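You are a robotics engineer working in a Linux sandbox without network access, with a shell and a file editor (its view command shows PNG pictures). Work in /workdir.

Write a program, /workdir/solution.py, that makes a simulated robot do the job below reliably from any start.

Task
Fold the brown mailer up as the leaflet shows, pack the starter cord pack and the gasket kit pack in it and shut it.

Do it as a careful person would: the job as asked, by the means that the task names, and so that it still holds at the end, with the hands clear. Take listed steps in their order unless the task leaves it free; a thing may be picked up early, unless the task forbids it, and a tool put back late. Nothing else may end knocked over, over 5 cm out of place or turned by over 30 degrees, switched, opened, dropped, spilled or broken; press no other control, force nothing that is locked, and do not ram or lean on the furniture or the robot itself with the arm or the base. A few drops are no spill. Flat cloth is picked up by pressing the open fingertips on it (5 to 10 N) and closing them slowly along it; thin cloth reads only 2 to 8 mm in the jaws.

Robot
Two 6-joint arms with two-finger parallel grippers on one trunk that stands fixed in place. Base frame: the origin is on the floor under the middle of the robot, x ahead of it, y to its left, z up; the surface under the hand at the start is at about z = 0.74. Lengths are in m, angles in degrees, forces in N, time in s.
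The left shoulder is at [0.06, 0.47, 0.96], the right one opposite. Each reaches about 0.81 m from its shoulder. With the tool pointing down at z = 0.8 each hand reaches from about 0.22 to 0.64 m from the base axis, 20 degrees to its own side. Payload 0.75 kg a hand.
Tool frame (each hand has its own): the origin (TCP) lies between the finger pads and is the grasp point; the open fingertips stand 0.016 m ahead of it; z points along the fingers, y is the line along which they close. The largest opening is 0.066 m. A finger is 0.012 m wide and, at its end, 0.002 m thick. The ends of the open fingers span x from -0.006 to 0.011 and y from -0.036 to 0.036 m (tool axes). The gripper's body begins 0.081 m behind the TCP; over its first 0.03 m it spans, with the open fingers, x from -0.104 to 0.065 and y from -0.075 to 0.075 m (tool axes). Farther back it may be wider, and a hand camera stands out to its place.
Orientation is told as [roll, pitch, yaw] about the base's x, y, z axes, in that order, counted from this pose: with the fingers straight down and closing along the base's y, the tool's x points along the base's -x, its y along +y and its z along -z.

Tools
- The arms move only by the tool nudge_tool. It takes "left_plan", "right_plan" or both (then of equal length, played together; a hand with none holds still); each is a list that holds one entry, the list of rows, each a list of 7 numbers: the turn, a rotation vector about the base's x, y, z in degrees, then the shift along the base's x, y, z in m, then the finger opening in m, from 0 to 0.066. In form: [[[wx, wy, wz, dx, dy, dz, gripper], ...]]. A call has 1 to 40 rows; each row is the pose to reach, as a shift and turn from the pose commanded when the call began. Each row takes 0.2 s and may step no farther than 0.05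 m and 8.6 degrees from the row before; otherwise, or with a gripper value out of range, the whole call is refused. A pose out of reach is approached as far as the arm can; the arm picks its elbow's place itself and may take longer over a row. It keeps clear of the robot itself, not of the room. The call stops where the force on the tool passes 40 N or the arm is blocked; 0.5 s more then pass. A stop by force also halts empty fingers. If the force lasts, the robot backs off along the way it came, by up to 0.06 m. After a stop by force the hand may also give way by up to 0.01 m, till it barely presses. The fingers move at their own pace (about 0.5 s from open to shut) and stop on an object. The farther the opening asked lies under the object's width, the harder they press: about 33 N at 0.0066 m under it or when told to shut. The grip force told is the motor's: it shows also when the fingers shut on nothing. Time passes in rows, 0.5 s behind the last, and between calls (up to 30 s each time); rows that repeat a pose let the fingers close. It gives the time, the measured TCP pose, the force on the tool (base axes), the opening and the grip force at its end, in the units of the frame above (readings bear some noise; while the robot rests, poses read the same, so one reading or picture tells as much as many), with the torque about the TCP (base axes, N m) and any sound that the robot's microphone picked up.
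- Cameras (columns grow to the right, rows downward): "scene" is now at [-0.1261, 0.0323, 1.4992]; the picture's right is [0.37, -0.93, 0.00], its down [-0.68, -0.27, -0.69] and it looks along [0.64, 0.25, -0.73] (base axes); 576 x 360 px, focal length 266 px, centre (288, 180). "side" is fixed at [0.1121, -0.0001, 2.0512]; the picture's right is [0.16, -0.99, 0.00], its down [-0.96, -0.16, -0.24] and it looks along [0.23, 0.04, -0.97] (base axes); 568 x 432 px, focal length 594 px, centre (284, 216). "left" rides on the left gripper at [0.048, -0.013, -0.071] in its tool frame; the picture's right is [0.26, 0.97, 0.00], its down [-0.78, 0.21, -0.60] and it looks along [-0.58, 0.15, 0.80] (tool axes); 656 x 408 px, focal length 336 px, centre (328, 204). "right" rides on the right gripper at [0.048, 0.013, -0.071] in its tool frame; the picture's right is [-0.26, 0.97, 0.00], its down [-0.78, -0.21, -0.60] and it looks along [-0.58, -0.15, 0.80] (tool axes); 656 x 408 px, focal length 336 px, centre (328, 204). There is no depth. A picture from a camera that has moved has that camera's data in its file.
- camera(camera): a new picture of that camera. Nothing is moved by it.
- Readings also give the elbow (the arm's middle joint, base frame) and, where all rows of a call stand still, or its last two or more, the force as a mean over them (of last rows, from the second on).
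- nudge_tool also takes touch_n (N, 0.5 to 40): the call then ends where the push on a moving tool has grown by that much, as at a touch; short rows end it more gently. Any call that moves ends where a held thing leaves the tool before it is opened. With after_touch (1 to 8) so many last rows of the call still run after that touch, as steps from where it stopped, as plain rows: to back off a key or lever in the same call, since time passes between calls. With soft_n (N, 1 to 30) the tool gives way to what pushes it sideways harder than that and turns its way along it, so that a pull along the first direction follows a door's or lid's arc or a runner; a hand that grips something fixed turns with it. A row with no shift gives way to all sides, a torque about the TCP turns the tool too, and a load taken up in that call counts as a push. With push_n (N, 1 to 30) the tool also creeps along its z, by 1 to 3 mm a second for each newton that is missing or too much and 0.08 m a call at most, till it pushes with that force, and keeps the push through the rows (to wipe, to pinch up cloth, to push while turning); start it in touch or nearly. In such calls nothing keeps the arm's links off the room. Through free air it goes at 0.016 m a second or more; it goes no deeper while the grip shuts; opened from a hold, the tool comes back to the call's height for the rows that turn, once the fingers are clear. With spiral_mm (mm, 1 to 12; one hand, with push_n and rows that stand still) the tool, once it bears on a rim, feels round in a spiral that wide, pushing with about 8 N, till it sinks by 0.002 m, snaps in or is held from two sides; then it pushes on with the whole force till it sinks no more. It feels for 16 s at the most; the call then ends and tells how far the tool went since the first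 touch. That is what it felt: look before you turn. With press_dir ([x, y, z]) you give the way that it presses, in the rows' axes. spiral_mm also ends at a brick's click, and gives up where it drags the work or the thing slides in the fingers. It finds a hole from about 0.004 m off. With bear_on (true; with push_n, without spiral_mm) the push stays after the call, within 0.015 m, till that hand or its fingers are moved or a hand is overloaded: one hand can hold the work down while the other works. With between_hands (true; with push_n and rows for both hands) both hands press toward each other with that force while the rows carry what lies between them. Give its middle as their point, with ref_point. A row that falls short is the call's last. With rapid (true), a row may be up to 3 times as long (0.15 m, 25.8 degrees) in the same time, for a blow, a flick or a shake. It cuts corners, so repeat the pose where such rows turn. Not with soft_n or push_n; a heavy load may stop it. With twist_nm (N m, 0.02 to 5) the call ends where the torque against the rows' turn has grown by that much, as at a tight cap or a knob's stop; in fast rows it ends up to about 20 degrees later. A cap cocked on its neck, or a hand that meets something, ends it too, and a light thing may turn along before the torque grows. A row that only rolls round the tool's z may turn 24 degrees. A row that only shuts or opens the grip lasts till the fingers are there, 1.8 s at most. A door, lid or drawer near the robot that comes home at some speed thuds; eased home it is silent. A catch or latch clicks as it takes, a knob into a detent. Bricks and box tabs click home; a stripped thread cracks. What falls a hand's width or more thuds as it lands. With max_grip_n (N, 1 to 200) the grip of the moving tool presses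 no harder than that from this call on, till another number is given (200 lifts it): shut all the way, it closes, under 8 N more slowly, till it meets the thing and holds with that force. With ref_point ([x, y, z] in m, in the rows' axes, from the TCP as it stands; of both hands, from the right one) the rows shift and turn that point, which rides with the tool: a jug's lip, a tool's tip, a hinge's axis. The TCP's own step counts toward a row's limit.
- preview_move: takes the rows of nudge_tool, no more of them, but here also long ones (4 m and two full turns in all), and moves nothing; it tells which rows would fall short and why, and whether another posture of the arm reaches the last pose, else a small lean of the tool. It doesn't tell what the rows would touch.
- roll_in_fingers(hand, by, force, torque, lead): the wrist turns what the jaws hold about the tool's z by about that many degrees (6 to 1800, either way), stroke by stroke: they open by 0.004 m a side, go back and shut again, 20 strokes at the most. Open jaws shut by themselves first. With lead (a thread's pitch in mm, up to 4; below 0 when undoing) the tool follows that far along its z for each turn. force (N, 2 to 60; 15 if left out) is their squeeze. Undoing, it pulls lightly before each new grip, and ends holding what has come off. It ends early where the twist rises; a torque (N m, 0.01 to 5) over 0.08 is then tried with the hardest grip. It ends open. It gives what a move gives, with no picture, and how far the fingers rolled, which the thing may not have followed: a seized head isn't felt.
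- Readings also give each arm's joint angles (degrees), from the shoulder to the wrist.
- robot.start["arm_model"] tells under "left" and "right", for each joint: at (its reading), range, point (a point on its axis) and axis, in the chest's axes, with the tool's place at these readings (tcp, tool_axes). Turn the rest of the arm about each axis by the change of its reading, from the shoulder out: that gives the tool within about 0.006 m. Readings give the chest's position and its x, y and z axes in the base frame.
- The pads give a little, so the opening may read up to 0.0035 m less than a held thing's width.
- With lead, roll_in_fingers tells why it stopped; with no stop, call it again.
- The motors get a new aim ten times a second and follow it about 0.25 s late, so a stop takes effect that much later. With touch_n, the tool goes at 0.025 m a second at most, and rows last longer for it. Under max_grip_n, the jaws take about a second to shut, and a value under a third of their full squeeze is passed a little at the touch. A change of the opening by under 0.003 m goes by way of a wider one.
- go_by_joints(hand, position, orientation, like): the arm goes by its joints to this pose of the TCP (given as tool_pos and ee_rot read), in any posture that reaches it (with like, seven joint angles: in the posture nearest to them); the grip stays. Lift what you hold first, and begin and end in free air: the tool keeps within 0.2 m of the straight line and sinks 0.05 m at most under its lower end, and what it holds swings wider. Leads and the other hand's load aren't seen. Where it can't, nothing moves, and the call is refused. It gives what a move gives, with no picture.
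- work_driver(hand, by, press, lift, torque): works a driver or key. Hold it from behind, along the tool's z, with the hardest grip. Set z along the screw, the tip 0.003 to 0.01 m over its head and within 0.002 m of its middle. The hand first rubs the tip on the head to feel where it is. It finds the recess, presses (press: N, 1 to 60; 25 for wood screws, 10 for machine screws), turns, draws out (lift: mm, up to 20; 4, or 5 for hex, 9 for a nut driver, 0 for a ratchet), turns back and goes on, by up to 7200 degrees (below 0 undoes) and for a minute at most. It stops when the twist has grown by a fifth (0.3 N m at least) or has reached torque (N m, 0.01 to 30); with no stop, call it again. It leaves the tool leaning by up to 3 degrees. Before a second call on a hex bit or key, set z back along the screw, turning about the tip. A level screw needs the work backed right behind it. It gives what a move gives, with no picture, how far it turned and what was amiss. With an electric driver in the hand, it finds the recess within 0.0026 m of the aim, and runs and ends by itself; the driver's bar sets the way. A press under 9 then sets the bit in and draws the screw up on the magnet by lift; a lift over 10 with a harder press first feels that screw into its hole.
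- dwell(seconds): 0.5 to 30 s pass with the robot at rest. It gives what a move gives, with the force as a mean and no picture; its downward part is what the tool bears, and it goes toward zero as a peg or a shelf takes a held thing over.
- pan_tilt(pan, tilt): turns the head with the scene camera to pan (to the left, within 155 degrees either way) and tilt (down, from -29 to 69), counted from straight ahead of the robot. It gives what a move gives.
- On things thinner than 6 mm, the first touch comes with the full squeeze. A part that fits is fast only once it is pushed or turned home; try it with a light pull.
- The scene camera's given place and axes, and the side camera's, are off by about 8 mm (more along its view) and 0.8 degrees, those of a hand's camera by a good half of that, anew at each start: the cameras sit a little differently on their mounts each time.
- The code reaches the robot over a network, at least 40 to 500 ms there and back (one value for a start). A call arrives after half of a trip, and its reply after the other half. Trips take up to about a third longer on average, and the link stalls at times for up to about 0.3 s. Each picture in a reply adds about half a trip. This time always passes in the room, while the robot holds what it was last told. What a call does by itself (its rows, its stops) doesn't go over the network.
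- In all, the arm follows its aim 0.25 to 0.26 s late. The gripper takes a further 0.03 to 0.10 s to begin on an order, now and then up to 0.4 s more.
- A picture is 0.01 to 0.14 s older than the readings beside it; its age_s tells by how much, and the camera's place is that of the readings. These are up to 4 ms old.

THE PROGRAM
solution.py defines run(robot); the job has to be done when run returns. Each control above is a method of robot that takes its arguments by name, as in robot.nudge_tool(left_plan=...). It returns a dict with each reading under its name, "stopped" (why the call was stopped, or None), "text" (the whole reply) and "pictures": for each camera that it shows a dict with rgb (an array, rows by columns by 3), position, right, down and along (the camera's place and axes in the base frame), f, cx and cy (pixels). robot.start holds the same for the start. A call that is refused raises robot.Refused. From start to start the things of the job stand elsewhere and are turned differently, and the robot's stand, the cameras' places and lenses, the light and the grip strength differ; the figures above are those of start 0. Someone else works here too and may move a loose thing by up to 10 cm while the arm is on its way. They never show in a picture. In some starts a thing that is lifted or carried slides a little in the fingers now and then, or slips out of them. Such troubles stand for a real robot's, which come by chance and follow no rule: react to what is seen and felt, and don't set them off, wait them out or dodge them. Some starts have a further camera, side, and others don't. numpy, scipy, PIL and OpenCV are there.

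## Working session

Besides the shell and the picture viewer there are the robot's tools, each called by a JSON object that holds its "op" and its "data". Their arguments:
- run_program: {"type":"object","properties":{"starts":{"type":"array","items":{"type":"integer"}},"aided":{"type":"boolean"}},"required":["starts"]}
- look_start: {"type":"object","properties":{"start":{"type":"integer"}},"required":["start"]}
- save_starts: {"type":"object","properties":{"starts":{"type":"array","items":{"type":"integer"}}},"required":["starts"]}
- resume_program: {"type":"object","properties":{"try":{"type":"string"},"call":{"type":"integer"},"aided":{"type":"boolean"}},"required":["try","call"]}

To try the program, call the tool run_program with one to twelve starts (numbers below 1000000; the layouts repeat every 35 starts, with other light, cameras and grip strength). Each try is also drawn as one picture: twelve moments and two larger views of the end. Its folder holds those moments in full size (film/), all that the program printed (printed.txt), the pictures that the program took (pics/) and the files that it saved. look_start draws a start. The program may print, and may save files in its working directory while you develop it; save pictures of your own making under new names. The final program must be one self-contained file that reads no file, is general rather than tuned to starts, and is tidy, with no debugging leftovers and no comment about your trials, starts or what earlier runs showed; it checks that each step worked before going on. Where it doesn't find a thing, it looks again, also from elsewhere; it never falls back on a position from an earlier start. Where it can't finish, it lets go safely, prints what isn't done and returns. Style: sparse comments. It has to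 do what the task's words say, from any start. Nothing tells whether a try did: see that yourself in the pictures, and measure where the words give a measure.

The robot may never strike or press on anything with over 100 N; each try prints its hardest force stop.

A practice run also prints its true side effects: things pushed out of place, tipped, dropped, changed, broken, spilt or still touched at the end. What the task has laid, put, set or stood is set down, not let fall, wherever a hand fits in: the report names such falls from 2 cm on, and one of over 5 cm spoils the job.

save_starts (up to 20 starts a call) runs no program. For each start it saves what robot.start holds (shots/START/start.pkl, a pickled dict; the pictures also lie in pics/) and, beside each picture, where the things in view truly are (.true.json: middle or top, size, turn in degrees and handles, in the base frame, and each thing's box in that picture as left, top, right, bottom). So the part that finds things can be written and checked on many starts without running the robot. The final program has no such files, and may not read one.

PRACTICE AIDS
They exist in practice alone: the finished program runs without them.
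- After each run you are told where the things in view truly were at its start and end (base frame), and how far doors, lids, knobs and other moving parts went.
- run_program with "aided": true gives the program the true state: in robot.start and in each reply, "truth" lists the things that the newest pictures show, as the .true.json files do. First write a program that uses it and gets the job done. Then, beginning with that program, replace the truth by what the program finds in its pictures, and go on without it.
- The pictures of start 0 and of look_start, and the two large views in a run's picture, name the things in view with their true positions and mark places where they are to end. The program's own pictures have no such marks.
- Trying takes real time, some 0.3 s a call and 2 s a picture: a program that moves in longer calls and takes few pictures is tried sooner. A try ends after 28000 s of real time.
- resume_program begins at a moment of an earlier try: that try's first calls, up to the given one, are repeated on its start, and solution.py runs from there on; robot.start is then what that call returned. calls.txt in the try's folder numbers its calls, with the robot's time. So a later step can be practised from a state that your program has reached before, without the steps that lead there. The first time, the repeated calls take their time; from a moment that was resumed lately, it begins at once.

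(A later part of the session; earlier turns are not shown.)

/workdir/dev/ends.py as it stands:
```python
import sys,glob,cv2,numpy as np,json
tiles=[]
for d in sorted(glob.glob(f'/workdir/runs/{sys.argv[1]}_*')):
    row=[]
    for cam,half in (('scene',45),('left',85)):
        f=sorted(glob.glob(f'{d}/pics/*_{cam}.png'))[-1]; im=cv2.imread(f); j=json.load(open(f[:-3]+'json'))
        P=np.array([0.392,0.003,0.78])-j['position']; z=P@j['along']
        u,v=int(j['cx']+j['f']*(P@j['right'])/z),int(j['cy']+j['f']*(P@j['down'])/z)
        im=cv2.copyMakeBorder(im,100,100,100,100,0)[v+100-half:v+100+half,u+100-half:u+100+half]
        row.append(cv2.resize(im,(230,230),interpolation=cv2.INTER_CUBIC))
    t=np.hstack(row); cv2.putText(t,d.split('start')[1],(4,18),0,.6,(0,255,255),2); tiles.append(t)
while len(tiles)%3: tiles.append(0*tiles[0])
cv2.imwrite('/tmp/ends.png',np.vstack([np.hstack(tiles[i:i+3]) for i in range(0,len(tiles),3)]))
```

{"op": "run_program", "data": {"starts": [28001,28004,28007,28010,28012,28015,28019,28022,28027,28030]}}

```text
start 28001: the program ran to its end; ended at 1070 s after 537 calls; force stops 2, the hardest at 40 N; side effects: none; picture: runs/099_start28001/film.png
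truly, at the start (base frame, m): brown mailer middle [0.288, -0.07, 0.741], turned -105.0 degrees; starter cord pack middle [0.418, 0.347, 0.749], turned -73.0 degrees; brown mailer inside top [0.292, -0.071, 0.743], turned -105.0 degrees; gasket kit pack middle [0.406, -0.336, 0.749], turned -106.0 degrees; brown mailer left wall top middle [0.329, 0.084, 0.741], turned to 0.0 degrees (shut 90.0, open 0.0); brown mailer left inner wall middle [0.338, 0.117, 0.741], turned to 0.0 degrees (shut 90.0, open 0.0); brown mailer left outer wall middle [0.32, 0.051, 0.741], turned to -0.0 degrees (shut 90.0, open 0.0); brown mailer right back ear middle [0.342, -0.204, 0.741], turned to 0.0 degrees (shut 90.0, open 0.0); brown mailer right lid wing middle [0.43, -0.217, 0.741], turned to 0.0 degrees (shut 90.0, open 0.0); brown mailer left back ear middle [0.401, 0.019, 0.741], turned to 0.0 degrees (shut 90.0, open 0.0); brown mailer left front ear middle [0.234, 0.063, 0.741], turned to -0.0 degrees (shut 90.0, open 0.0); brown mailer right wall top middle [0.247, -0.225, 0.741], turned to 0.0 degrees (shut 90.0, open 0.0); brown mailer right outer wall middle [0.256, -0.191, 0.741], turned to -0.0 degrees (shut 90.0, open 0.0); brown mailer right inner wall middle [0.238, -0.258, 0.741], turned to 0.0 degrees (shut 90.0, open 0.0); brown mailer lid middle [0.457, -0.115, 0.741], turned to -0.0 degrees (shut 90.0, open 0.0); brown mailer back wall middle [0.373, -0.093, 0.741], turned to -0.0 degrees (shut 90.0, open 0.0)
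truly, at the end (base frame, m): brown mailer middle [0.393, 0.004, 0.741], turned -90.0 degrees; starter cord pack middle [0.396, 0.038, 0.752], turned 180.0 degrees; brown mailer inside top [0.397, 0.004, 0.743], turned -90.0 degrees; gasket kit pack middle [0.398, -0.027, 0.752], turned 1.0 degrees; brown mailer left wall top middle [0.392, 0.094, 0.805], turned to 79.9 degrees (shut 90.0, open 0.0); brown mailer right wall top middle [0.393, -0.086, 0.805], turned to 79.9 degrees (shut 90.0, open 0.0); brown mailer left front ear middle [0.359, 0.094, 0.773], turned to 89.5 degrees (shut 90.0, open 0.0); brown mailer left outer wall middle [0.392, 0.097, 0.773], turned to 89.6 degrees (shut 90.0, open 0.0); brown mailer left lid wing middle [0.394, 0.086, 0.779], turned to 89.0 degrees (shut 90.0, open 0.0); brown mailer left inner wall middle [0.392, 0.09, 0.775], turned to 99.4 degrees (shut 90.0, open 0.0); brown mailer right front ear middle [0.36, -0.087, 0.773], turned to 89.5 degrees (shut 90.0, open 0.0); brown mailer right outer wall middle [0.393, -0.09, 0.773], turned to 89.6 degrees (shut 90.0, open 0.0); brown mailer left back ear middle [0.424, 0.094, 0.772], turned to 89.5 degrees (shut 90.0, open 0.0); brown mailer right lid wing middle [0.395, -0.079, 0.779], turned to 89.0 degrees (shut 90.0, open 0.0); brown mailer right inner wall middle [0.393, -0.083, 0.775], turned to 99.3 degrees (shut 90.0, open 0.0); brown mailer right back ear middle [0.425, -0.086, 0.772], turned to 89.5 degrees (shut 90.0, open 0.0)
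truly, parts that move: brown mailer left wall top turns from 90 (shut) to 0 (open) degrees: 0 at the start, -1.5 to 97.3 on the way, 79.9 at the end; brown mailer left inner wall turns from 90 (shut) to 0 (open) degrees: 0 at the start, -0.2 to 111 on the way, 99.4 at the end; brown mailer left outer wall turns from 90 (shut) to 0 (open) degrees: -0 at the start, -0 to 90.4 on the way, 89.6 at the end; brown mailer right back ear turns from 90 (shut) to 0 (open) degrees: 0 at the start, -28.1 to 154.4 on the way, 89.5 at the end; brown mailer right lid wing turns from 90 (shut) to 0 (open) degrees: 0 at the start, 0 to 101.9 on the way, 89 at the end; brown mailer left back ear turns from 90 (shut) to 0 (open) degrees: 0 at the start, -27.8 to 154.1 on the way, 89.5 at the end; brown mailer left front ear turns from 90 (shut) to 0 (open) degrees: -0 at the start, -25.6 to 152.1 on the way, 89.5 at the end; brown mailer right wall top turns from 90 (shut) to 0 (open) degrees: 0 at the start, 0 to 97.9 on the way, 79.9 at the end
The mailer is folded, packed and shut.

start 28004: the program ran to its end; ended at 1028 s after 551 calls; force stops 0; side effects: none; picture: runs/099_start28004/film.png
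truly, at the start (base frame, m): brown mailer middle [0.304, -0.021, 0.741], turned -88.0 degrees; starter cord pack middle [0.364, 0.355, 0.749], turned -8.0 degrees; brown mailer inside top [0.308, -0.021, 0.743], turned -88.0 degrees; gasket kit pack middle [0.498, -0.245, 0.749], turned 27.0 degrees; brown mailer left inner wall middle [0.296, 0.173, 0.741], turned to 0.0 degrees (shut 90.0, open 0.0); brown mailer left back ear middle [0.386, 0.097, 0.741], turned to 0.0 degrees (shut 90.0, open 0.0); brown mailer left wall top middle [0.297, 0.139, 0.741], turned to 0.0 degrees (shut 90.0, open 0.0); brown mailer right outer wall middle [0.309, -0.146, 0.741], turned to -0.0 degrees (shut 90.0, open 0.0); brown mailer right back ear middle [0.396, -0.132, 0.741], turned to 0.0 degrees (shut 90.0, open 0.0); brown mailer left lid wing middle [0.474, 0.091, 0.741], turned to 0.0 degrees (shut 90.0, open 0.0); brown mailer right wall top middle [0.311, -0.181, 0.741], turned to 0.0 degrees (shut 90.0, open 0.0); brown mailer back wall middle [0.392, -0.017, 0.741], turned to -0.0 degrees (shut 90.0, open 0.0); brown mailer left outer wall middle [0.299, 0.104, 0.741], turned to -0.0 degrees (shut 90.0, open 0.0); brown mailer right inner wall middle [0.312, -0.215, 0.741], turned to 0.0 degrees (shut 90.0, open 0.0); brown mailer right front ear middle [0.222, -0.14, 0.741], turned to -0.0 degrees (shut 90.0, open 0.0); brown mailer right lid wing middle [0.483, -0.119, 0.741], turned to 0.0 degrees (shut 90.0, open 0.0)
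truly, at the end (base frame, m): brown mailer middle [0.396, 0.009, 0.741], turned -90.0 degrees; starter cord pack middle [0.398, 0.043, 0.752], turned 0.0 degrees; brown mailer inside top [0.4, 0.009, 0.743], turned -90.0 degrees; gasket kit pack middle [0.402, -0.022, 0.752], turned -180.0 degrees; brown mailer left wall top middle [0.396, 0.099, 0.805], turned to 79.8 degrees (shut 90.0, open 0.0); brown mailer right wall top middle [0.396, -0.081, 0.805], turned to 81.2 degrees (shut 90.0, open 0.0); brown mailer left front ear middle [0.362, 0.099, 0.773], turned to 89.5 degrees (shut 90.0, open 0.0); brown mailer left outer wall middle [0.396, 0.103, 0.773], turned to 89.6 degrees (shut 90.0, open 0.0); brown mailer left lid wing middle [0.397, 0.092, 0.779], turned to 89.0 degrees (shut 90.0, open 0.0); brown mailer left inner wall middle [0.396, 0.096, 0.775], turned to 99.4 degrees (shut 90.0, open 0.0); brown mailer left back ear middle [0.427, 0.099, 0.771], turned to 89.5 degrees (shut 90.0, open 0.0); brown mailer right front ear middle [0.363, -0.081, 0.773], turned to 89.5 degrees (shut 90.0, open 0.0); brown mailer right outer wall middle [0.396, -0.084, 0.773], turned to 89.6 degrees (shut 90.0, open 0.0); brown mailer right lid wing middle [0.398, -0.073, 0.779], turned to 89.0 degrees (shut 90.0, open 0.0); brown mailer right inner wall middle [0.396, -0.077, 0.775], turned to 98.0 degrees (shut 90.0, open 0.0); brown mailer right back ear middle [0.427, -0.081, 0.771], turned to 89.5 degrees (shut 90.0, open 0.0)
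truly, parts that move: brown mailer left inner wall turns from 90 (shut) to 0 (open) degrees: 0 at the start, 0 to 111.4 on the way, 99.4 at the end; brown mailer left back ear turns from 90 (shut) to 0 (open) degrees: 0 at the start, -27.8 to 155.4 on the way, 89.5 at the end; brown mailer left wall top turns from 90 (shut) to 0 (open) degrees: 0 at the start, -0.1 to 97.8 on the way, 79.8 at the end; brown mailer right outer wall turns from 90 (shut) to 0 (open) degrees: -0 at the start, -0 to 90.4 on the way, 89.6 at the end; brown mailer right back ear turns from 90 (shut) to 0 (open) degrees: 0 at the start, -27.8 to 155.2 on the way, 89.5 at the end; brown mailer left lid wing turns from 90 (shut) to 0 (open) degrees: 0 at the start, -1.1 to 99.8 on the way, 89 at the end; brown mailer right wall top turns from 90 (shut) to 0 (open) degrees: 0 at the start, -0.2 to 98.4 on the way, 81.2 at the end; brown mailer back wall turns from 90 (shut) to 0 (open) degrees: -0 at the start, -0 to 148 on the way, 90.7 at the end
Trying again: the left hand was stopped
The mailer is folded, packed and shut.

start 28007: the program ran to its end; ended at 1396 s after 586 calls; force stops 1, the hardest at 40 N; side effects: none; picture: runs/099_start28007/film.png
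truly, at the start (base frame, m): brown mailer middle [0.306, 0.092, 0.741], turned -128.0 degrees; starter cord pack middle [0.517, 0.406, 0.749], turned 175.0 degrees; brown mailer inside top [0.309, 0.09, 0.743], turned -128.0 degrees; gasket kit pack middle [0.45, -0.306, 0.749], turned 166.0 degrees; brown mailer right lid wing middle [0.378, -0.099, 0.741], turned to 0.0 degrees (shut 90.0, open 0.0); brown mailer right back ear middle [0.302, -0.052, 0.741], turned to 0.0 degrees (shut 90.0, open 0.0); brown mailer left inner wall middle [0.426, 0.244, 0.741], turned to 0.0 degrees (shut 90.0, open 0.0); brown mailer left wall top middle [0.405, 0.217, 0.741], turned to 0.0 degrees (shut 90.0, open 0.0); brown mailer lid middle [0.443, -0.016, 0.741], turned to -0.0 degrees (shut 90.0, open 0.0); brown mailer back wall middle [0.375, 0.037, 0.741], turned to -0.0 degrees (shut 90.0, open 0.0); brown mailer left front ear middle [0.309, 0.236, 0.741], turned to -0.0 degrees (shut 90.0, open 0.0); brown mailer left outer wall middle [0.384, 0.19, 0.741], turned to -0.0 degrees (shut 90.0, open 0.0); brown mailer right outer wall middle [0.228, -0.006, 0.741], turned to -0.0 degrees (shut 90.0, open 0.0); brown mailer right wall top middle [0.207, -0.033, 0.741], turned to 0.0 degrees (shut 90.0, open 0.0); brown mailer tuck flap middle [0.507, -0.068, 0.741], turned to -0.0 degrees (shut 90.0, open 0.0); brown mailer right inner wall middle [0.185, -0.06, 0.741], turned to 0.0 degrees (shut 90.0, open 0.0)
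truly, at the end (base frame, m): brown mailer middle [0.394, 0.011, 0.741], turned -91.0 degrees; starter cord pack middle [0.398, 0.046, 0.752], turned -2.0 degrees; brown mailer inside top [0.398, 0.011, 0.743], turned -91.0 degrees; gasket kit pack middle [0.399, -0.025, 0.752], turned 179.0 degrees; brown mailer left wall top middle [0.396, 0.101, 0.805], turned to 80.0 degrees (shut 90.0, open 0.0); brown mailer left lid wing middle [0.391, 0.093, 0.804], turned to 88.5 degrees (shut 90.0, open 0.0); brown mailer right wall top middle [0.392, -0.079, 0.805], turned to 80.5 degrees (shut 90.0, open 0.0); brown mailer right lid wing middle [0.387, -0.072, 0.804], turned to 88.5 degrees (shut 90.0, open 0.0); brown mailer left outer wall middle [0.396, 0.104, 0.773], turned to 89.6 degrees (shut 90.0, open 0.0); brown mailer left front ear middle [0.365, 0.101, 0.771], turned to 89.5 degrees (shut 90.0, open 0.0); brown mailer left inner wall middle [0.396, 0.097, 0.775], turned to 99.3 degrees (shut 90.0, open 0.0); brown mailer left back ear middle [0.426, 0.1, 0.771], turned to 89.5 degrees (shut 90.0, open 0.0); brown mailer right outer wall middle [0.392, -0.083, 0.773], turned to 89.6 degrees (shut 90.0, open 0.0); brown mailer right front ear middle [0.361, -0.079, 0.771], turned to 89.5 degrees (shut 90.0, open 0.0); brown mailer right inner wall middle [0.392, -0.076, 0.775], turned to 98.7 degrees (shut 90.0, open 0.0); brown mailer tuck flap middle [0.322, 0.012, 0.834], turned to 48.0 degrees (shut 90.0, open 0.0)
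truly, parts that move: brown mailer right lid wing turns from 90 (shut) to 0 (open) degrees: 0 at the start, 0 to 101 on the way, 88.5 at the end; brown mailer right back ear turns from 90 (shut) to 0 (open) degrees: 0 at the start, -29.1 to 152.2 on the way, 89.5 at the end; brown mailer left inner wall turns from 90 (shut) to 0 (open) degrees: 0 at the start, -0.1 to 107.1 on the way, 99.3 at the end; brown mailer left wall top turns from 90 (shut) to 0 (open) degrees: 0 at the start, -1.3 to 98.9 on the way, 80 at the end; brown mailer lid turns from 90 (shut) to 0 (open) degrees: -0 at the start, -1 to 87.1 on the way, 66.3 at the end; brown mailer back wall turns from 90 (shut) to 0 (open) degrees: -0 at the start, -0 to 148.1 on the way, 91.2 at the end; brown mailer left front ear turns from 90 (shut) to 0 (open) degrees: -0 at the start, -26.2 to 152.7 on the way, 89.5 at the end; brown mailer left outer wall turns from 90 (shut) to 0 (open) degrees: -0 at the start, -0 to 90.4 on the way, 89.6 at the end
Stopped: several tries had no effect. Not done: shut the lid.

start 28010: the program ran to its end; ended at 1071 s after 538 calls; force stops 0; side effects: none; picture: runs/099_start28010/film.png
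truly, at the start (base frame, m): brown mailer middle [0.358, 0.099, 0.741], turned -89.0 degrees; starter cord pack middle [0.381, 0.411, 0.749], turned 150.0 degrees; brown mailer inside top [0.362, 0.099, 0.743], turned -89.0 degrees; gasket kit pack middle [0.405, -0.231, 0.749], turned -14.0 degrees; brown mailer left outer wall middle [0.355, 0.224, 0.741], turned to -0.0 degrees (shut 90.0, open 0.0); brown mailer left wall top middle [0.354, 0.259, 0.741], turned to 0.0 degrees (shut 90.0, open 0.0); brown mailer left inner wall middle [0.353, 0.293, 0.741], turned to 0.0 degrees (shut 90.0, open 0.0); brown mailer left back ear middle [0.442, 0.216, 0.741], turned to 0.0 degrees (shut 90.0, open 0.0); brown mailer left front ear middle [0.268, 0.212, 0.741], turned to -0.0 degrees (shut 90.0, open 0.0); brown mailer back wall middle [0.446, 0.101, 0.741], turned to -0.0 degrees (shut 90.0, open 0.0); brown mailer front wall middle [0.27, 0.097, 0.741], turned to 0.0 degrees (shut 90.0, open 0.0); brown mailer left lid wing middle [0.53, 0.208, 0.741], turned to 0.0 degrees (shut 90.0, open 0.0); brown mailer right front ear middle [0.274, -0.018, 0.741], turned to -0.0 degrees (shut 90.0, open 0.0); brown mailer lid middle [0.532, 0.103, 0.741], turned to -0.0 degrees (shut 90.0, open 0.0); brown mailer right wall top middle [0.362, -0.061, 0.741], turned to 0.0 degrees (shut 90.0, open 0.0); brown mailer right outer wall middle [0.361, -0.026, 0.741], turned to -0.0 degrees (shut 90.0, open 0.0)
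truly, at the end (base frame, m): brown mailer middle [0.391, 0.006, 0.741], turned -91.0 degrees; starter cord pack middle [0.394, 0.039, 0.752], turned -1.0 degrees; brown mailer inside top [0.395, 0.006, 0.743], turned -91.0 degrees; gasket kit pack middle [0.397, -0.027, 0.752], turned -1.0 degrees; brown mailer left wall top middle [0.392, 0.096, 0.805], turned to 80.0 degrees (shut 90.0, open 0.0); brown mailer right wall top middle [0.39, -0.084, 0.805], turned to 80.4 degrees (shut 90.0, open 0.0); brown mailer left front ear middle [0.359, 0.096, 0.773], turned to 89.5 degrees (shut 90.0, open 0.0); brown mailer left outer wall middle [0.393, 0.099, 0.773], turned to 89.6 degrees (shut 90.0, open 0.0); brown mailer left lid wing middle [0.394, 0.088, 0.779], turned to 89.0 degrees (shut 90.0, open 0.0); brown mailer left inner wall middle [0.392, 0.092, 0.775], turned to 99.2 degrees (shut 90.0, open 0.0); brown mailer right outer wall middle [0.39, -0.088, 0.773], turned to 89.6 degrees (shut 90.0, open 0.0); brown mailer right front ear middle [0.356, -0.084, 0.773], turned to 89.5 degrees (shut 90.0, open 0.0); brown mailer left back ear middle [0.424, 0.095, 0.771], turned to 89.5 degrees (shut 90.0, open 0.0); brown mailer right lid wing middle [0.391, -0.077, 0.779], turned to 89.0 degrees (shut 90.0, open 0.0); brown mailer right inner wall middle [0.39, -0.081, 0.775], turned to 98.8 degrees (shut 90.0, open 0.0); brown mailer right back ear middle [0.421, -0.085, 0.771], turned to 89.5 degrees (shut 90.0, open 0.0)
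truly, parts that move: brown mailer left outer wall turns from 90 (shut) to 0 (open) degrees: -0 at the start, -0 to 90.1 on the way, 89.6 at the end; brown mailer left wall top turns from 90 (shut) to 0 (open) degrees: 0 at the start, 0 to 97.8 on the way, 80 at the end; brown mailer left inner wall turns from 90 (shut) to 0 (open) degrees: 0 at the start, -0.1 to 112.4 on the way, 99.2 at the end; brown mailer left back ear turns from 90 (shut) to 0 (open) degrees: 0 at the start, -29.1 to 155.9 on the way, 89.5 at the end; brown mailer left front ear turns from 90 (shut) to 0 (open) degrees: -0 at the start, -20.7 to 152.3 on the way, 89.5 at the end; brown mailer back wall turns from 90 (shut) to 0 (open) degrees: -0 at the start, -0 to 148.1 on the way, 90.6 at the end; brown mailer front wall turns from 90 (shut) to 0 (open) degrees: 0 at the start, 0 to 145.5 on the way, 86.2 at the end; brown mailer left lid wing turns from 90 (shut) to 0 (open) degrees: 0 at the start, 0 to 100.9 on the way, 89 at the end
The mailer is folded, packed and shut.

start 28012: the program ran to its end; ended at 1021 s after 531 calls; force stops 2, the hardest at 40 N; side effects: none; picture: runs/099_start28012/film.png
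truly, at the start (base frame, m): brown mailer middle [0.305, 0.128, 0.741], turned -60.0 degrees; starter cord pack middle [0.411, 0.549, 0.749], turned 107.0 degrees; brown mailer inside top [0.308, 0.13, 0.743], turned -60.0 degrees; gasket kit pack middle [0.516, -0.208, 0.749], turned 25.0 degrees; brown mailer right wall top middle [0.385, -0.01, 0.741], turned to 0.0 degrees (shut 90.0, open 0.0); brown mailer right outer wall middle [0.367, 0.02, 0.741], turned to -0.0 degrees (shut 90.0, open 0.0); brown mailer right inner wall middle [0.402, -0.04, 0.741], turned to 0.0 degrees (shut 90.0, open 0.0); brown mailer right front ear middle [0.287, -0.015, 0.741], turned to -0.0 degrees (shut 90.0, open 0.0); brown mailer right back ear middle [0.437, 0.072, 0.741], turned to 0.0 degrees (shut 90.0, open 0.0); brown mailer front wall middle [0.229, 0.084, 0.741], turned to 0.0 degrees (shut 90.0, open 0.0); brown mailer left lid wing middle [0.403, 0.307, 0.741], turned to 0.0 degrees (shut 90.0, open 0.0); brown mailer back wall middle [0.381, 0.172, 0.741], turned to -0.0 degrees (shut 90.0, open 0.0); brown mailer right lid wing middle [0.509, 0.125, 0.741], turned to 0.0 degrees (shut 90.0, open 0.0); brown mailer tuck flap middle [0.527, 0.257, 0.741], turned to -0.0 degrees (shut 90.0, open 0.0); brown mailer left back ear middle [0.322, 0.271, 0.741], turned to 0.0 degrees (shut 90.0, open 0.0); brown mailer lid middle [0.455, 0.216, 0.741], turned to -0.0 degrees (shut 90.0, open 0.0)
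truly, at the end (base frame, m): brown mailer middle [0.394, 0.003, 0.741], turned -91.0 degrees; starter cord pack middle [0.397, 0.036, 0.752], turned -2.0 degrees; gasket kit pack middle [0.398, -0.029, 0.752], turned 179.0 degrees; brown mailer left wall top middle [0.395, 0.093, 0.805], turned to 80.3 degrees (shut 90.0, open 0.0); brown mailer right wall top middle [0.393, -0.087, 0.805], turned to 79.3 degrees (shut 90.0, open 0.0); brown mailer left front ear middle [0.361, 0.094, 0.774], turned to 89.5 degrees (shut 90.0, open 0.0); brown mailer left outer wall middle [0.395, 0.097, 0.773], turned to 89.6 degrees (shut 90.0, open 0.0); brown mailer right front ear middle [0.358, -0.086, 0.774], turned to 89.5 degrees (shut 90.0, open 0.0); brown mailer left lid wing middle [0.397, 0.086, 0.779], turned to 89.0 degrees (shut 90.0, open 0.0); brown mailer right outer wall middle [0.393, -0.09, 0.773], turned to 89.6 degrees (shut 90.0, open 0.0); brown mailer left inner wall middle [0.395, 0.09, 0.775], turned to 99.0 degrees (shut 90.0, open 0.0); brown mailer right lid wing middle [0.395, -0.079, 0.779], turned to 89.0 degrees (shut 90.0, open 0.0); brown mailer right inner wall middle [0.393, -0.083, 0.775], turned to 99.9 degrees (shut 90.0, open 0.0); brown mailer left back ear middle [0.427, 0.093, 0.771], turned to 89.5 degrees (shut 90.0, open 0.0); brown mailer lid middle [0.395, 0.003, 0.802], turned to 92.0 degrees (shut 90.0, open 0.0); brown mailer front wall middle [0.334, 0.004, 0.773], turned to 83.8 degrees (shut 90.0, open 0.0)
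truly, parts that move: brown mailer right wall top turns from 90 (shut) to 0 (open) degrees: 0 at the start, -0.9 to 91.6 on the way, 79.3 at the end; brown mailer right outer wall turns from 90 (shut) to 0 (open) degrees: -0 at the start, -0.1 to 91.3 on the way, 89.6 at the end; brown mailer right inner wall turns from 90 (shut) to 0 (open) degrees: 0 at the start, -0.2 to 110.6 on the way, 99.9 at the end; brown mailer right front ear turns from 90 (shut) to 0 (open) degrees: -0 at the start, -25.6 to 151.5 on the way, 89.5 at the end; brown mailer right back ear turns from 90 (shut) to 0 (open) degrees: 0 at the start, -27.8 to 153.5 on the way, 89.5 at the end; brown mailer front wall turns from 90 (shut) to 0 (open) degrees: 0 at the start, 0 to 145.1 on the way, 83.8 at the end; brown mailer left lid wing turns from 90 (shut) to 0 (open) degrees: 0 at the start, -0.5 to 102 on the way, 89 at the end; brown mailer back wall turns from 90 (shut) to 0 (open) degrees: -0 at the start, -0 to 148 on the way, 90.5 at the end
Trying again: the side didn't roll over
The mailer is folded, packed and shut.

start 28015: the program ran to its end; ended at 1183 s after 518 calls; force stops 1, the hardest at 40 N; side effects: none; picture: runs/099_start28015/film.png
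truly, at the start (base frame, m): brown mailer middle [0.295, 0.172, 0.741], turned -102.0 degrees; starter cord pack middle [0.457, 0.436, 0.749], turned -151.0 degrees; brown mailer inside top [0.299, 0.171, 0.743], turned -102.0 degrees; gasket kit pack middle [0.466, -0.096, 0.749], turned 81.0 degrees; brown mailer left inner wall middle [0.335, 0.362, 0.741], turned to 0.0 degrees (shut 90.0, open 0.0); brown mailer left wall top middle [0.328, 0.328, 0.741], turned to 0.0 degrees (shut 90.0, open 0.0); brown mailer left outer wall middle [0.321, 0.294, 0.741], turned to -0.0 degrees (shut 90.0, open 0.0); brown mailer right inner wall middle [0.254, -0.018, 0.741], turned to 0.0 degrees (shut 90.0, open 0.0); brown mailer right wall top middle [0.262, 0.015, 0.741], turned to 0.0 degrees (shut 90.0, open 0.0); brown mailer right outer wall middle [0.269, 0.049, 0.741], turned to -0.0 degrees (shut 90.0, open 0.0); brown mailer right back ear middle [0.356, 0.041, 0.741], turned to 0.0 degrees (shut 90.0, open 0.0); brown mailer left front ear middle [0.234, 0.302, 0.741], turned to -0.0 degrees (shut 90.0, open 0.0); brown mailer left back ear middle [0.404, 0.266, 0.741], turned to 0.0 degrees (shut 90.0, open 0.0); brown mailer right front ear middle [0.186, 0.077, 0.741], turned to -0.0 degrees (shut 90.0, open 0.0); brown mailer right lid wing middle [0.444, 0.032, 0.741], turned to 0.0 degrees (shut 90.0, open 0.0); brown mailer back wall middle [0.381, 0.153, 0.741], turned to -0.0 degrees (shut 90.0, open 0.0)
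truly, at the end (base frame, m): brown mailer middle [0.395, 0.008, 0.741], turned -90.0 degrees; starter cord pack middle [0.397, 0.042, 0.752], turned 180.0 degrees; brown mailer inside top [0.399, 0.008, 0.743], turned -90.0 degrees; gasket kit pack middle [0.4, -0.025, 0.752], turned 179.0 degrees; brown mailer left wall top middle [0.395, 0.098, 0.805], turned to 80.7 degrees (shut 90.0, open 0.0); brown mailer right wall top middle [0.395, -0.082, 0.805], turned to 80.8 degrees (shut 90.0, open 0.0); brown mailer left front ear middle [0.361, 0.098, 0.773], turned to 89.5 degrees (shut 90.0, open 0.0); brown mailer left outer wall middle [0.395, 0.101, 0.773], turned to 89.6 degrees (shut 90.0, open 0.0); brown mailer left lid wing middle [0.398, 0.09, 0.779], turned to 89.0 degrees (shut 90.0, open 0.0); brown mailer left inner wall middle [0.395, 0.094, 0.775], turned to 98.6 degrees (shut 90.0, open 0.0); brown mailer left back ear middle [0.427, 0.098, 0.772], turned to 89.5 degrees (shut 90.0, open 0.0); brown mailer right front ear middle [0.361, -0.082, 0.773], turned to 89.5 degrees (shut 90.0, open 0.0); brown mailer right outer wall middle [0.394, -0.086, 0.773], turned to 89.6 degrees (shut 90.0, open 0.0); brown mailer right lid wing middle [0.398, -0.075, 0.779], turned to 89.0 degrees (shut 90.0, open 0.0); brown mailer right inner wall middle [0.395, -0.079, 0.775], turned to 98.5 degrees (shut 90.0, open 0.0); brown mailer lid middle [0.397, 0.008, 0.802], turned to 93.3 degrees (shut 90.0, open 0.0)
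truly, parts that move: brown mailer left inner wall turns from 90 (shut) to 0 (open) degrees: 0 at the start, -0.6 to 108.2 on the way, 98.6 at the end; brown mailer left wall top turns from 90 (shut) to 0 (open) degrees: 0 at the start, -0.7 to 97.5 on the way, 80.7 at the end; brown mailer left outer wall turns from 90 (shut) to 0 (open) degrees: -0 at the start, -0 to 90.3 on the way, 89.6 at the end; brown mailer right inner wall turns from 90 (shut) to 0 (open) degrees: 0 at the start, 0 to 107.6 on the way, 98.5 at the end; brown mailer right wall top turns from 90 (shut) to 0 (open) degrees: 0 at the start, 0 to 96.5 on the way, 80.8 at the end; brown mailer right outer wall turns from 90 (shut) to 0 (open) degrees: -0 at the start, -0 to 90.4 on the way, 89.6 at the end; brown mailer right back ear turns from 90 (shut) to 0 (open) degrees: 0 at the start, -23 to 152.9 on the way, 89.5 at the end; brown mailer left front ear turns from 90 (shut) to 0 (open) degrees: -0 at the start, -24.4 to 152.4 on the way, 89.5 at the end
The mailer is folded, packed and shut.

start 28019: the program ran to its end; ended at 1074 s after 603 calls; force stops 1, the hardest at 51 N; side effects: none; picture: runs/099_start28019/film.png
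truly, at the start (base frame, m): brown mailer middle [0.349, -0.063, 0.741], turned -99.0 degrees; starter cord pack middle [0.568, 0.306, 0.749], turned -143.0 degrees; brown mailer inside top [0.353, -0.064, 0.743], turned -99.0 degrees; gasket kit pack middle [0.432, -0.317, 0.749], turned 100.0 degrees; brown mailer right lid wing middle [0.504, -0.196, 0.741], turned to 0.0 degrees (shut 90.0, open 0.0); brown mailer right back ear middle [0.415, -0.191, 0.741], turned to 0.0 degrees (shut 90.0, open 0.0); brown mailer right inner wall middle [0.317, -0.255, 0.741], turned to 0.0 degrees (shut 90.0, open 0.0); brown mailer right wall top middle [0.323, -0.221, 0.741], turned to 0.0 degrees (shut 90.0, open 0.0); brown mailer right outer wall middle [0.328, -0.186, 0.741], turned to -0.0 degrees (shut 90.0, open 0.0); brown mailer lid middle [0.521, -0.092, 0.741], turned to -0.0 degrees (shut 90.0, open 0.0); brown mailer back wall middle [0.436, -0.078, 0.741], turned to -0.0 degrees (shut 90.0, open 0.0); brown mailer left front ear middle [0.282, 0.064, 0.741], turned to -0.0 degrees (shut 90.0, open 0.0); brown mailer tuck flap middle [0.602, -0.105, 0.741], turned to -0.0 degrees (shut 90.0, open 0.0); brown mailer left wall top middle [0.375, 0.095, 0.741], turned to 0.0 degrees (shut 90.0, open 0.0); brown mailer left outer wall middle [0.369, 0.06, 0.741], turned to -0.0 degrees (shut 90.0, open 0.0); brown mailer left inner wall middle [0.381, 0.128, 0.741], turned to 0.0 degrees (shut 90.0, open 0.0)
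truly, at the end (base frame, m): brown mailer middle [0.398, 0.001, 0.741], turned -89.0 degrees; starter cord pack middle [0.399, 0.035, 0.752], turned 1.0 degrees; brown mailer inside top [0.402, 0.001, 0.743], turned -89.0 degrees; gasket kit pack middle [0.406, -0.031, 0.752], turned -179.0 degrees; brown mailer left wall top middle [0.396, 0.091, 0.805], turned to 79.8 degrees (shut 90.0, open 0.0); brown mailer right wall top middle [0.4, -0.089, 0.805], turned to 79.5 degrees (shut 90.0, open 0.0); brown mailer left front ear middle [0.361, 0.09, 0.774], turned to 89.5 degrees (shut 90.0, open 0.0); brown mailer right front ear middle [0.365, -0.09, 0.774], turned to 89.5 degrees (shut 90.0, open 0.0); brown mailer left outer wall middle [0.396, 0.095, 0.773], turned to 89.6 degrees (shut 90.0, open 0.0); brown mailer right outer wall middle [0.4, -0.092, 0.773], turned to 89.6 degrees (shut 90.0, open 0.0); brown mailer left lid wing middle [0.399, 0.083, 0.779], turned to 89.0 degrees (shut 90.0, open 0.0); brown mailer left inner wall middle [0.396, 0.087, 0.775], turned to 99.4 degrees (shut 90.0, open 0.0); brown mailer right lid wing middle [0.403, -0.081, 0.779], turned to 89.0 degrees (shut 90.0, open 0.0); brown mailer right inner wall middle [0.4, -0.085, 0.775], turned to 99.8 degrees (shut 90.0, open 0.0); brown mailer left back ear middle [0.428, 0.092, 0.772], turned to 89.5 degrees (shut 90.0, open 0.0); brown mailer right back ear middle [0.432, -0.088, 0.772], turned to 89.5 degrees (shut 90.0, open 0.0)
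truly, parts that move: brown mailer right lid wing turns from 90 (shut) to 0 (open) degrees: 0 at the start, -0.1 to 97.9 on the way, 89 at the end; brown mailer right back ear turns from 90 (shut) to 0 (open) degrees: 0 at the start, -24.1 to 153.5 on the way, 89.5 at the end; brown mailer right inner wall turns from 90 (shut) to 0 (open) degrees: 0 at the start, -0.1 to 110.4 on the way, 99.8 at the end; brown mailer right wall top turns from 90 (shut) to 0 (open) degrees: 0 at the start, -0.1 to 92.3 on the way, 79.5 at the end; brown mailer right outer wall turns from 90 (shut) to 0 (open) degrees: -0 at the start, -0 to 92 on the way, 89.6 at the end; brown mailer lid turns from 90 (shut) to 0 (open) degrees: -0 at the start, -1.1 to 93.1 on the way, 93 at the end; brown mailer back wall turns from 90 (shut) to 0 (open) degrees: -0 at the start, -0 to 145.3 on the way, 89.4 at the end; brown mailer left front ear turns from 90 (shut) to 0 (open) degrees: -0 at the start, -24.3 to 151.8 on the way, 89.5 at the end
Trying again: the side didn't roll over
The mailer is folded, packed and shut.

start 28022: the program ran to its end; ended at 1085 s after 545 calls; force stops 0; side effects: none; picture: runs/099_start28022/film.png
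truly, at the start (base frame, m): brown mailer middle [0.376, -0.048, 0.741], turned -110.0 degrees; starter cord pack middle [0.449, 0.302, 0.749], turned 96.0 degrees; brown mailer inside top [0.38, -0.05, 0.743], turned -110.0 degrees; gasket kit pack middle [0.574, -0.337, 0.749], turned 15.0 degrees; brown mailer left front ear middle [0.335, 0.09, 0.741], turned to -0.0 degrees (shut 90.0, open 0.0); brown mailer left outer wall middle [0.42, 0.069, 0.741], turned to -0.0 degrees (shut 90.0, open 0.0); brown mailer left wall top middle [0.432, 0.102, 0.741], turned to 0.0 degrees (shut 90.0, open 0.0); brown mailer left inner wall middle [0.444, 0.134, 0.741], turned to 0.0 degrees (shut 90.0, open 0.0); brown mailer front wall middle [0.294, -0.018, 0.741], turned to 0.0 degrees (shut 90.0, open 0.0); brown mailer left back ear middle [0.497, 0.029, 0.741], turned to 0.0 degrees (shut 90.0, open 0.0); brown mailer back wall middle [0.459, -0.079, 0.741], turned to -0.0 degrees (shut 90.0, open 0.0); brown mailer right front ear middle [0.255, -0.126, 0.741], turned to -0.0 degrees (shut 90.0, open 0.0); brown mailer left lid wing middle [0.577, -0.01, 0.741], turned to 0.0 degrees (shut 90.0, open 0.0); brown mailer right outer wall middle [0.332, -0.165, 0.741], turned to -0.0 degrees (shut 90.0, open 0.0); brown mailer lid middle [0.54, -0.109, 0.741], turned to -0.0 degrees (shut 90.0, open 0.0); brown mailer right back ear middle [0.417, -0.186, 0.741], turned to 0.0 degrees (shut 90.0, open 0.0)
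truly, at the end (base frame, m): brown mailer middle [0.39, 0.01, 0.741], turned -91.0 degrees; starter cord pack middle [0.39, 0.045, 0.752], turned -1.0 degrees; brown mailer inside top [0.394, 0.009, 0.743], turned -91.0 degrees; gasket kit pack middle [0.395, -0.021, 0.752], turned -1.0 degrees; brown mailer left wall top middle [0.392, 0.1, 0.805], turned to 80.1 degrees (shut 90.0, open 0.0); brown mailer right wall top middle [0.389, -0.081, 0.805], turned to 80.6 degrees (shut 90.0, open 0.0); brown mailer left front ear middle [0.358, 0.1, 0.774], turned to 89.5 degrees (shut 90.0, open 0.0); brown mailer left outer wall middle [0.392, 0.103, 0.773], turned to 89.6 degrees (shut 90.0, open 0.0); brown mailer left lid wing middle [0.393, 0.092, 0.779], turned to 89.1 degrees (shut 90.0, open 0.0); brown mailer left inner wall middle [0.392, 0.096, 0.775], turned to 99.1 degrees (shut 90.0, open 0.0); brown mailer right front ear middle [0.355, -0.08, 0.774], turned to 89.5 degrees (shut 90.0, open 0.0); brown mailer right outer wall middle [0.389, -0.084, 0.773], turned to 89.6 degrees (shut 90.0, open 0.0); brown mailer right lid wing middle [0.391, -0.073, 0.779], turned to 89.0 degrees (shut 90.0, open 0.0); brown mailer right inner wall middle [0.389, -0.077, 0.775], turned to 98.7 degrees (shut 90.0, open 0.0); brown mailer left back ear middle [0.423, 0.099, 0.771], turned to 89.5 degrees (shut 90.0, open 0.0); brown mailer right back ear middle [0.42, -0.081, 0.771], turned to 89.5 degrees (shut 90.0, open 0.0)
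truly, parts that move: brown mailer left front ear turns from 90 (shut) to 0 (open) degrees: -0 at the start, -25.7 to 152.8 on the way, 89.5 at the end; brown mailer left outer wall turns from 90 (shut) to 0 (open) degrees: -0 at the start, -0 to 90.4 on the way, 89.6 at the end; brown mailer left wall top turns from 90 (shut) to 0 (open) degrees: 0 at the start, -0.1 to 97.6 on the way, 80.1 at the end; brown mailer left inner wall turns from 90 (shut) to 0 (open) degrees: 0 at the start, -0.2 to 112 on the way, 99.1 at the end; brown mailer front wall turns from 90 (shut) to 0 (open) degrees: 0 at the start, 0 to 145.3 on the way, 85.4 at the end; brown mailer left back ear turns from 90 (shut) to 0 (open) degrees: 0 at the start, -27.5 to 154.3 on the way, 89.5 at the end; brown mailer back wall turns from 90 (shut) to 0 (open) degrees: -0 at the start, -0 to 147.5 on the way, 90.4 at the end; brown mailer right front ear turns from 90 (shut) to 0 (open) degrees: -0 at the start, -20.2 to 152.1 on the way, 89.5 at the end
Trying again: the left hand was stopped
The mailer is folded, packed and shut.

start 28027: the program ran to its end; ended at 963 s after 516 calls; force stops 0; side effects: none; picture: runs/099_start28027/film.png
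truly, at the start (base frame, m): brown mailer middle [0.273, -0.027, 0.741], turned -76.0 degrees; starter cord pack middle [0.458, 0.382, 0.749], turned -180.0 degrees; brown mailer inside top [0.277, -0.026, 0.743], turned -76.0 degrees; gasket kit pack middle [0.496, -0.176, 0.749], turned -139.0 degrees; brown mailer right outer wall middle [0.303, -0.149, 0.741], turned to -0.0 degrees (shut 90.0, open 0.0); brown mailer right wall top middle [0.312, -0.183, 0.741], turned to 0.0 degrees (shut 90.0, open 0.0); brown mailer right back ear middle [0.385, -0.118, 0.741], turned to 0.0 degrees (shut 90.0, open 0.0); brown mailer right inner wall middle [0.32, -0.216, 0.741], turned to 0.0 degrees (shut 90.0, open 0.0); brown mailer right front ear middle [0.217, -0.16, 0.741], turned to -0.0 degrees (shut 90.0, open 0.0); brown mailer back wall middle [0.359, -0.006, 0.741], turned to -0.0 degrees (shut 90.0, open 0.0); brown mailer right lid wing middle [0.468, -0.088, 0.741], turned to 0.0 degrees (shut 90.0, open 0.0); brown mailer front wall middle [0.188, -0.048, 0.741], turned to 0.0 degrees (shut 90.0, open 0.0); brown mailer left wall top middle [0.235, 0.128, 0.741], turned to 0.0 degrees (shut 90.0, open 0.0); brown mailer left outer wall middle [0.243, 0.094, 0.741], turned to -0.0 degrees (shut 90.0, open 0.0); brown mailer left inner wall middle [0.227, 0.161, 0.741], turned to 0.0 degrees (shut 90.0, open 0.0); brown mailer left back ear middle [0.33, 0.105, 0.741], turned to 0.0 degrees (shut 90.0, open 0.0)
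truly, at the end (base frame, m): brown mailer middle [0.387, 0.003, 0.741], turned -91.0 degrees; starter cord pack middle [0.391, 0.037, 0.752], turned 179.0 degrees; gasket kit pack middle [0.392, -0.028, 0.752], turned -1.0 degrees; brown mailer right wall top middle [0.385, -0.087, 0.805], turned to 80.3 degrees (shut 90.0, open 0.0); brown mailer left wall top middle [0.388, 0.093, 0.805], turned to 80.3 degrees (shut 90.0, open 0.0); brown mailer left front ear middle [0.355, 0.094, 0.773], turned to 89.5 degrees (shut 90.0, open 0.0); brown mailer right outer wall middle [0.385, -0.09, 0.773], turned to 89.6 degrees (shut 90.0, open 0.0); brown mailer right front ear middle [0.351, -0.086, 0.773], turned to 89.5 degrees (shut 90.0, open 0.0); brown mailer left outer wall middle [0.389, 0.097, 0.773], turned to 89.6 degrees (shut 90.0, open 0.0); brown mailer right lid wing middle [0.386, -0.079, 0.779], turned to 89.0 degrees (shut 90.0, open 0.0); brown mailer right inner wall middle [0.385, -0.083, 0.775], turned to 99.0 degrees (shut 90.0, open 0.0); brown mailer left lid wing middle [0.39, 0.085, 0.779], turned to 89.0 degrees (shut 90.0, open 0.0); brown mailer left inner wall middle [0.388, 0.089, 0.775], turned to 99.0 degrees (shut 90.0, open 0.0); brown mailer left back ear middle [0.42, 0.093, 0.771], turned to 89.5 degrees (shut 90.0, open 0.0); brown mailer lid middle [0.387, 0.003, 0.802], turned to 91.7 degrees (shut 90.0, open 0.0); brown mailer front wall middle [0.328, 0.004, 0.773], turned to 85.8 degrees (shut 90.0, open 0.0)
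truly, parts that move: brown mailer right outer wall turns from 90 (shut) to 0 (open) degrees: -0 at the start, -0 to 90.4 on the way, 89.6 at the end; brown mailer right wall top turns from 90 (shut) to 0 (open) degrees: 0 at the start, 0 to 97.8 on the way, 80.3 at the end; brown mailer right back ear turns from 90 (shut) to 0 (open) degrees: 0 at the start, -20 to 155.4 on the way, 89.5 at the end; brown mailer right inner wall turns from 90 (shut) to 0 (open) degrees: 0 at the start, 0 to 109.1 on the way, 99 at the end; brown mailer right front ear turns from 90 (shut) to 0 (open) degrees: -0 at the start, -25.5 to 151.8 on the way, 89.5 at the end; brown mailer back wall turns from 90 (shut) to 0 (open) degrees: -0 at the start, -0 to 147.7 on the way, 90.7 at the end; brown mailer right lid wing turns from 90 (shut) to 0 (open) degrees: 0 at the start, 0 to 99.2 on the way, 89 at the end; brown mailer front wall turns from 90 (shut) to 0 (open) degrees: 0 at the start, 0 to 145.2 on the way, 85.8 at the end
The mailer is folded, packed and shut.

start 28030: the program ran to its end; ended at 983 s after 540 calls; force stops 0; side effects: none; picture: runs/099_start28030/film.png
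truly, at the start (base frame, m): brown mailer middle [0.35, -0.065, 0.741], turned -80.0 degrees; starter cord pack middle [0.507, 0.343, 0.749], turned -143.0 degrees; brown mailer inside top [0.354, -0.064, 0.743], turned -80.0 degrees; gasket kit pack middle [0.516, -0.256, 0.749], turned 74.0 degrees; brown mailer left wall top middle [0.322, 0.092, 0.741], turned to 0.0 degrees (shut 90.0, open 0.0); brown mailer left outer wall middle [0.328, 0.058, 0.741], turned to -0.0 degrees (shut 90.0, open 0.0); brown mailer left inner wall middle [0.316, 0.126, 0.741], turned to 0.0 degrees (shut 90.0, open 0.0); brown mailer left back ear middle [0.415, 0.063, 0.741], turned to 0.0 degrees (shut 90.0, open 0.0); brown mailer left front ear middle [0.244, 0.033, 0.741], turned to -0.0 degrees (shut 90.0, open 0.0); brown mailer right outer wall middle [0.372, -0.188, 0.741], turned to -0.0 degrees (shut 90.0, open 0.0); brown mailer right front ear middle [0.285, -0.193, 0.741], turned to -0.0 degrees (shut 90.0, open 0.0); brown mailer front wall middle [0.263, -0.08, 0.741], turned to -0.0 degrees (shut 90.0, open 0.0); brown mailer right wall top middle [0.378, -0.222, 0.741], turned to 0.0 degrees (shut 90.0, open 0.0); brown mailer right inner wall middle [0.384, -0.256, 0.741], turned to 0.0 degrees (shut 90.0, open 0.0); brown mailer right back ear middle [0.455, -0.163, 0.741], turned to 0.0 degrees (shut 90.0, open 0.0); brown mailer left lid wing middle [0.503, 0.069, 0.741], turned to 0.0 degrees (shut 90.0, open 0.0)
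truly, at the end (base frame, m): brown mailer middle [0.392, 0.009, 0.741], turned -90.0 degrees; starter cord pack middle [0.393, 0.043, 0.752], turned 1.0 degrees; brown mailer inside top [0.396, 0.009, 0.743], turned -90.0 degrees; gasket kit pack middle [0.395, -0.022, 0.752], turned -180.0 degrees; brown mailer left wall top middle [0.392, 0.099, 0.805], turned to 80.5 degrees (shut 90.0, open 0.0); brown mailer right wall top middle [0.392, -0.081, 0.805], turned to 80.1 degrees (shut 90.0, open 0.0); brown mailer left front ear middle [0.358, 0.099, 0.774], turned to 89.5 degrees (shut 90.0, open 0.0); brown mailer left outer wall middle [0.392, 0.102, 0.773], turned to 89.6 degrees (shut 90.0, open 0.0); brown mailer left lid wing middle [0.395, 0.091, 0.779], turned to 89.0 degrees (shut 90.0, open 0.0); brown mailer left inner wall middle [0.392, 0.095, 0.775], turned to 98.8 degrees (shut 90.0, open 0.0); brown mailer left back ear middle [0.424, 0.099, 0.772], turned to 89.5 degrees (shut 90.0, open 0.0); brown mailer right front ear middle [0.358, -0.081, 0.774], turned to 89.5 degrees (shut 90.0, open 0.0); brown mailer right outer wall middle [0.392, -0.085, 0.773], turned to 89.6 degrees (shut 90.0, open 0.0); brown mailer right lid wing middle [0.395, -0.073, 0.779], turned to 89.0 degrees (shut 90.0, open 0.0); brown mailer right inner wall middle [0.392, -0.078, 0.775], turned to 99.2 degrees (shut 90.0, open 0.0); brown mailer right back ear middle [0.424, -0.081, 0.772], turned to 89.5 degrees (shut 90.0, open 0.0)
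truly, parts that move: brown mailer left wall top turns from 90 (shut) to 0 (open) degrees: 0 at the start, -0.4 to 97.5 on the way, 80.5 at the end; brown mailer left outer wall turns from 90 (shut) to 0 (open) degrees: -0 at the start, -0.2 to 90.4 on the way, 89.6 at the end; brown mailer left inner wall turns from 90 (shut) to 0 (open) degrees: 0 at the start, -0.1 to 107.3 on the way, 98.8 at the end; brown mailer left back ear turns from 90 (shut) to 0 (open) degrees: 0 at the start, -24.1 to 154.5 on the way, 89.5 at the end; brown mailer left front ear turns from 90 (shut) to 0 (open) degrees: -0 at the start, -17.3 to 152.6 on the way, 89.5 at the end; brown mailer right outer wall turns from 90 (shut) to 0 (open) degrees: -0 at the start, -0 to 90.3 on the way, 89.6 at the end; brown mailer right front ear turns from 90 (shut) to 0 (open) degrees: -0 at the start, -25.2 to 151.6 on the way, 89.5 at the end; brown mailer front wall turns from 90 (shut) to 0 (open) degrees: -0 at the start, -0 to 144.2 on the way, 85.3 at the end
The mailer is folded, packed and shut.
```

```bash
cd /workdir/dev; python3 ends.py 099; md5sum ../solution.py ../runs/099_start28001/solution.py
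```

```text
fd0a50f12d4e31dbcb0d809978df61b6  ../solution.py
fd0a50f12d4e31dbcb0d809978df61b6  ../runs/099_start28001/solution.py
```

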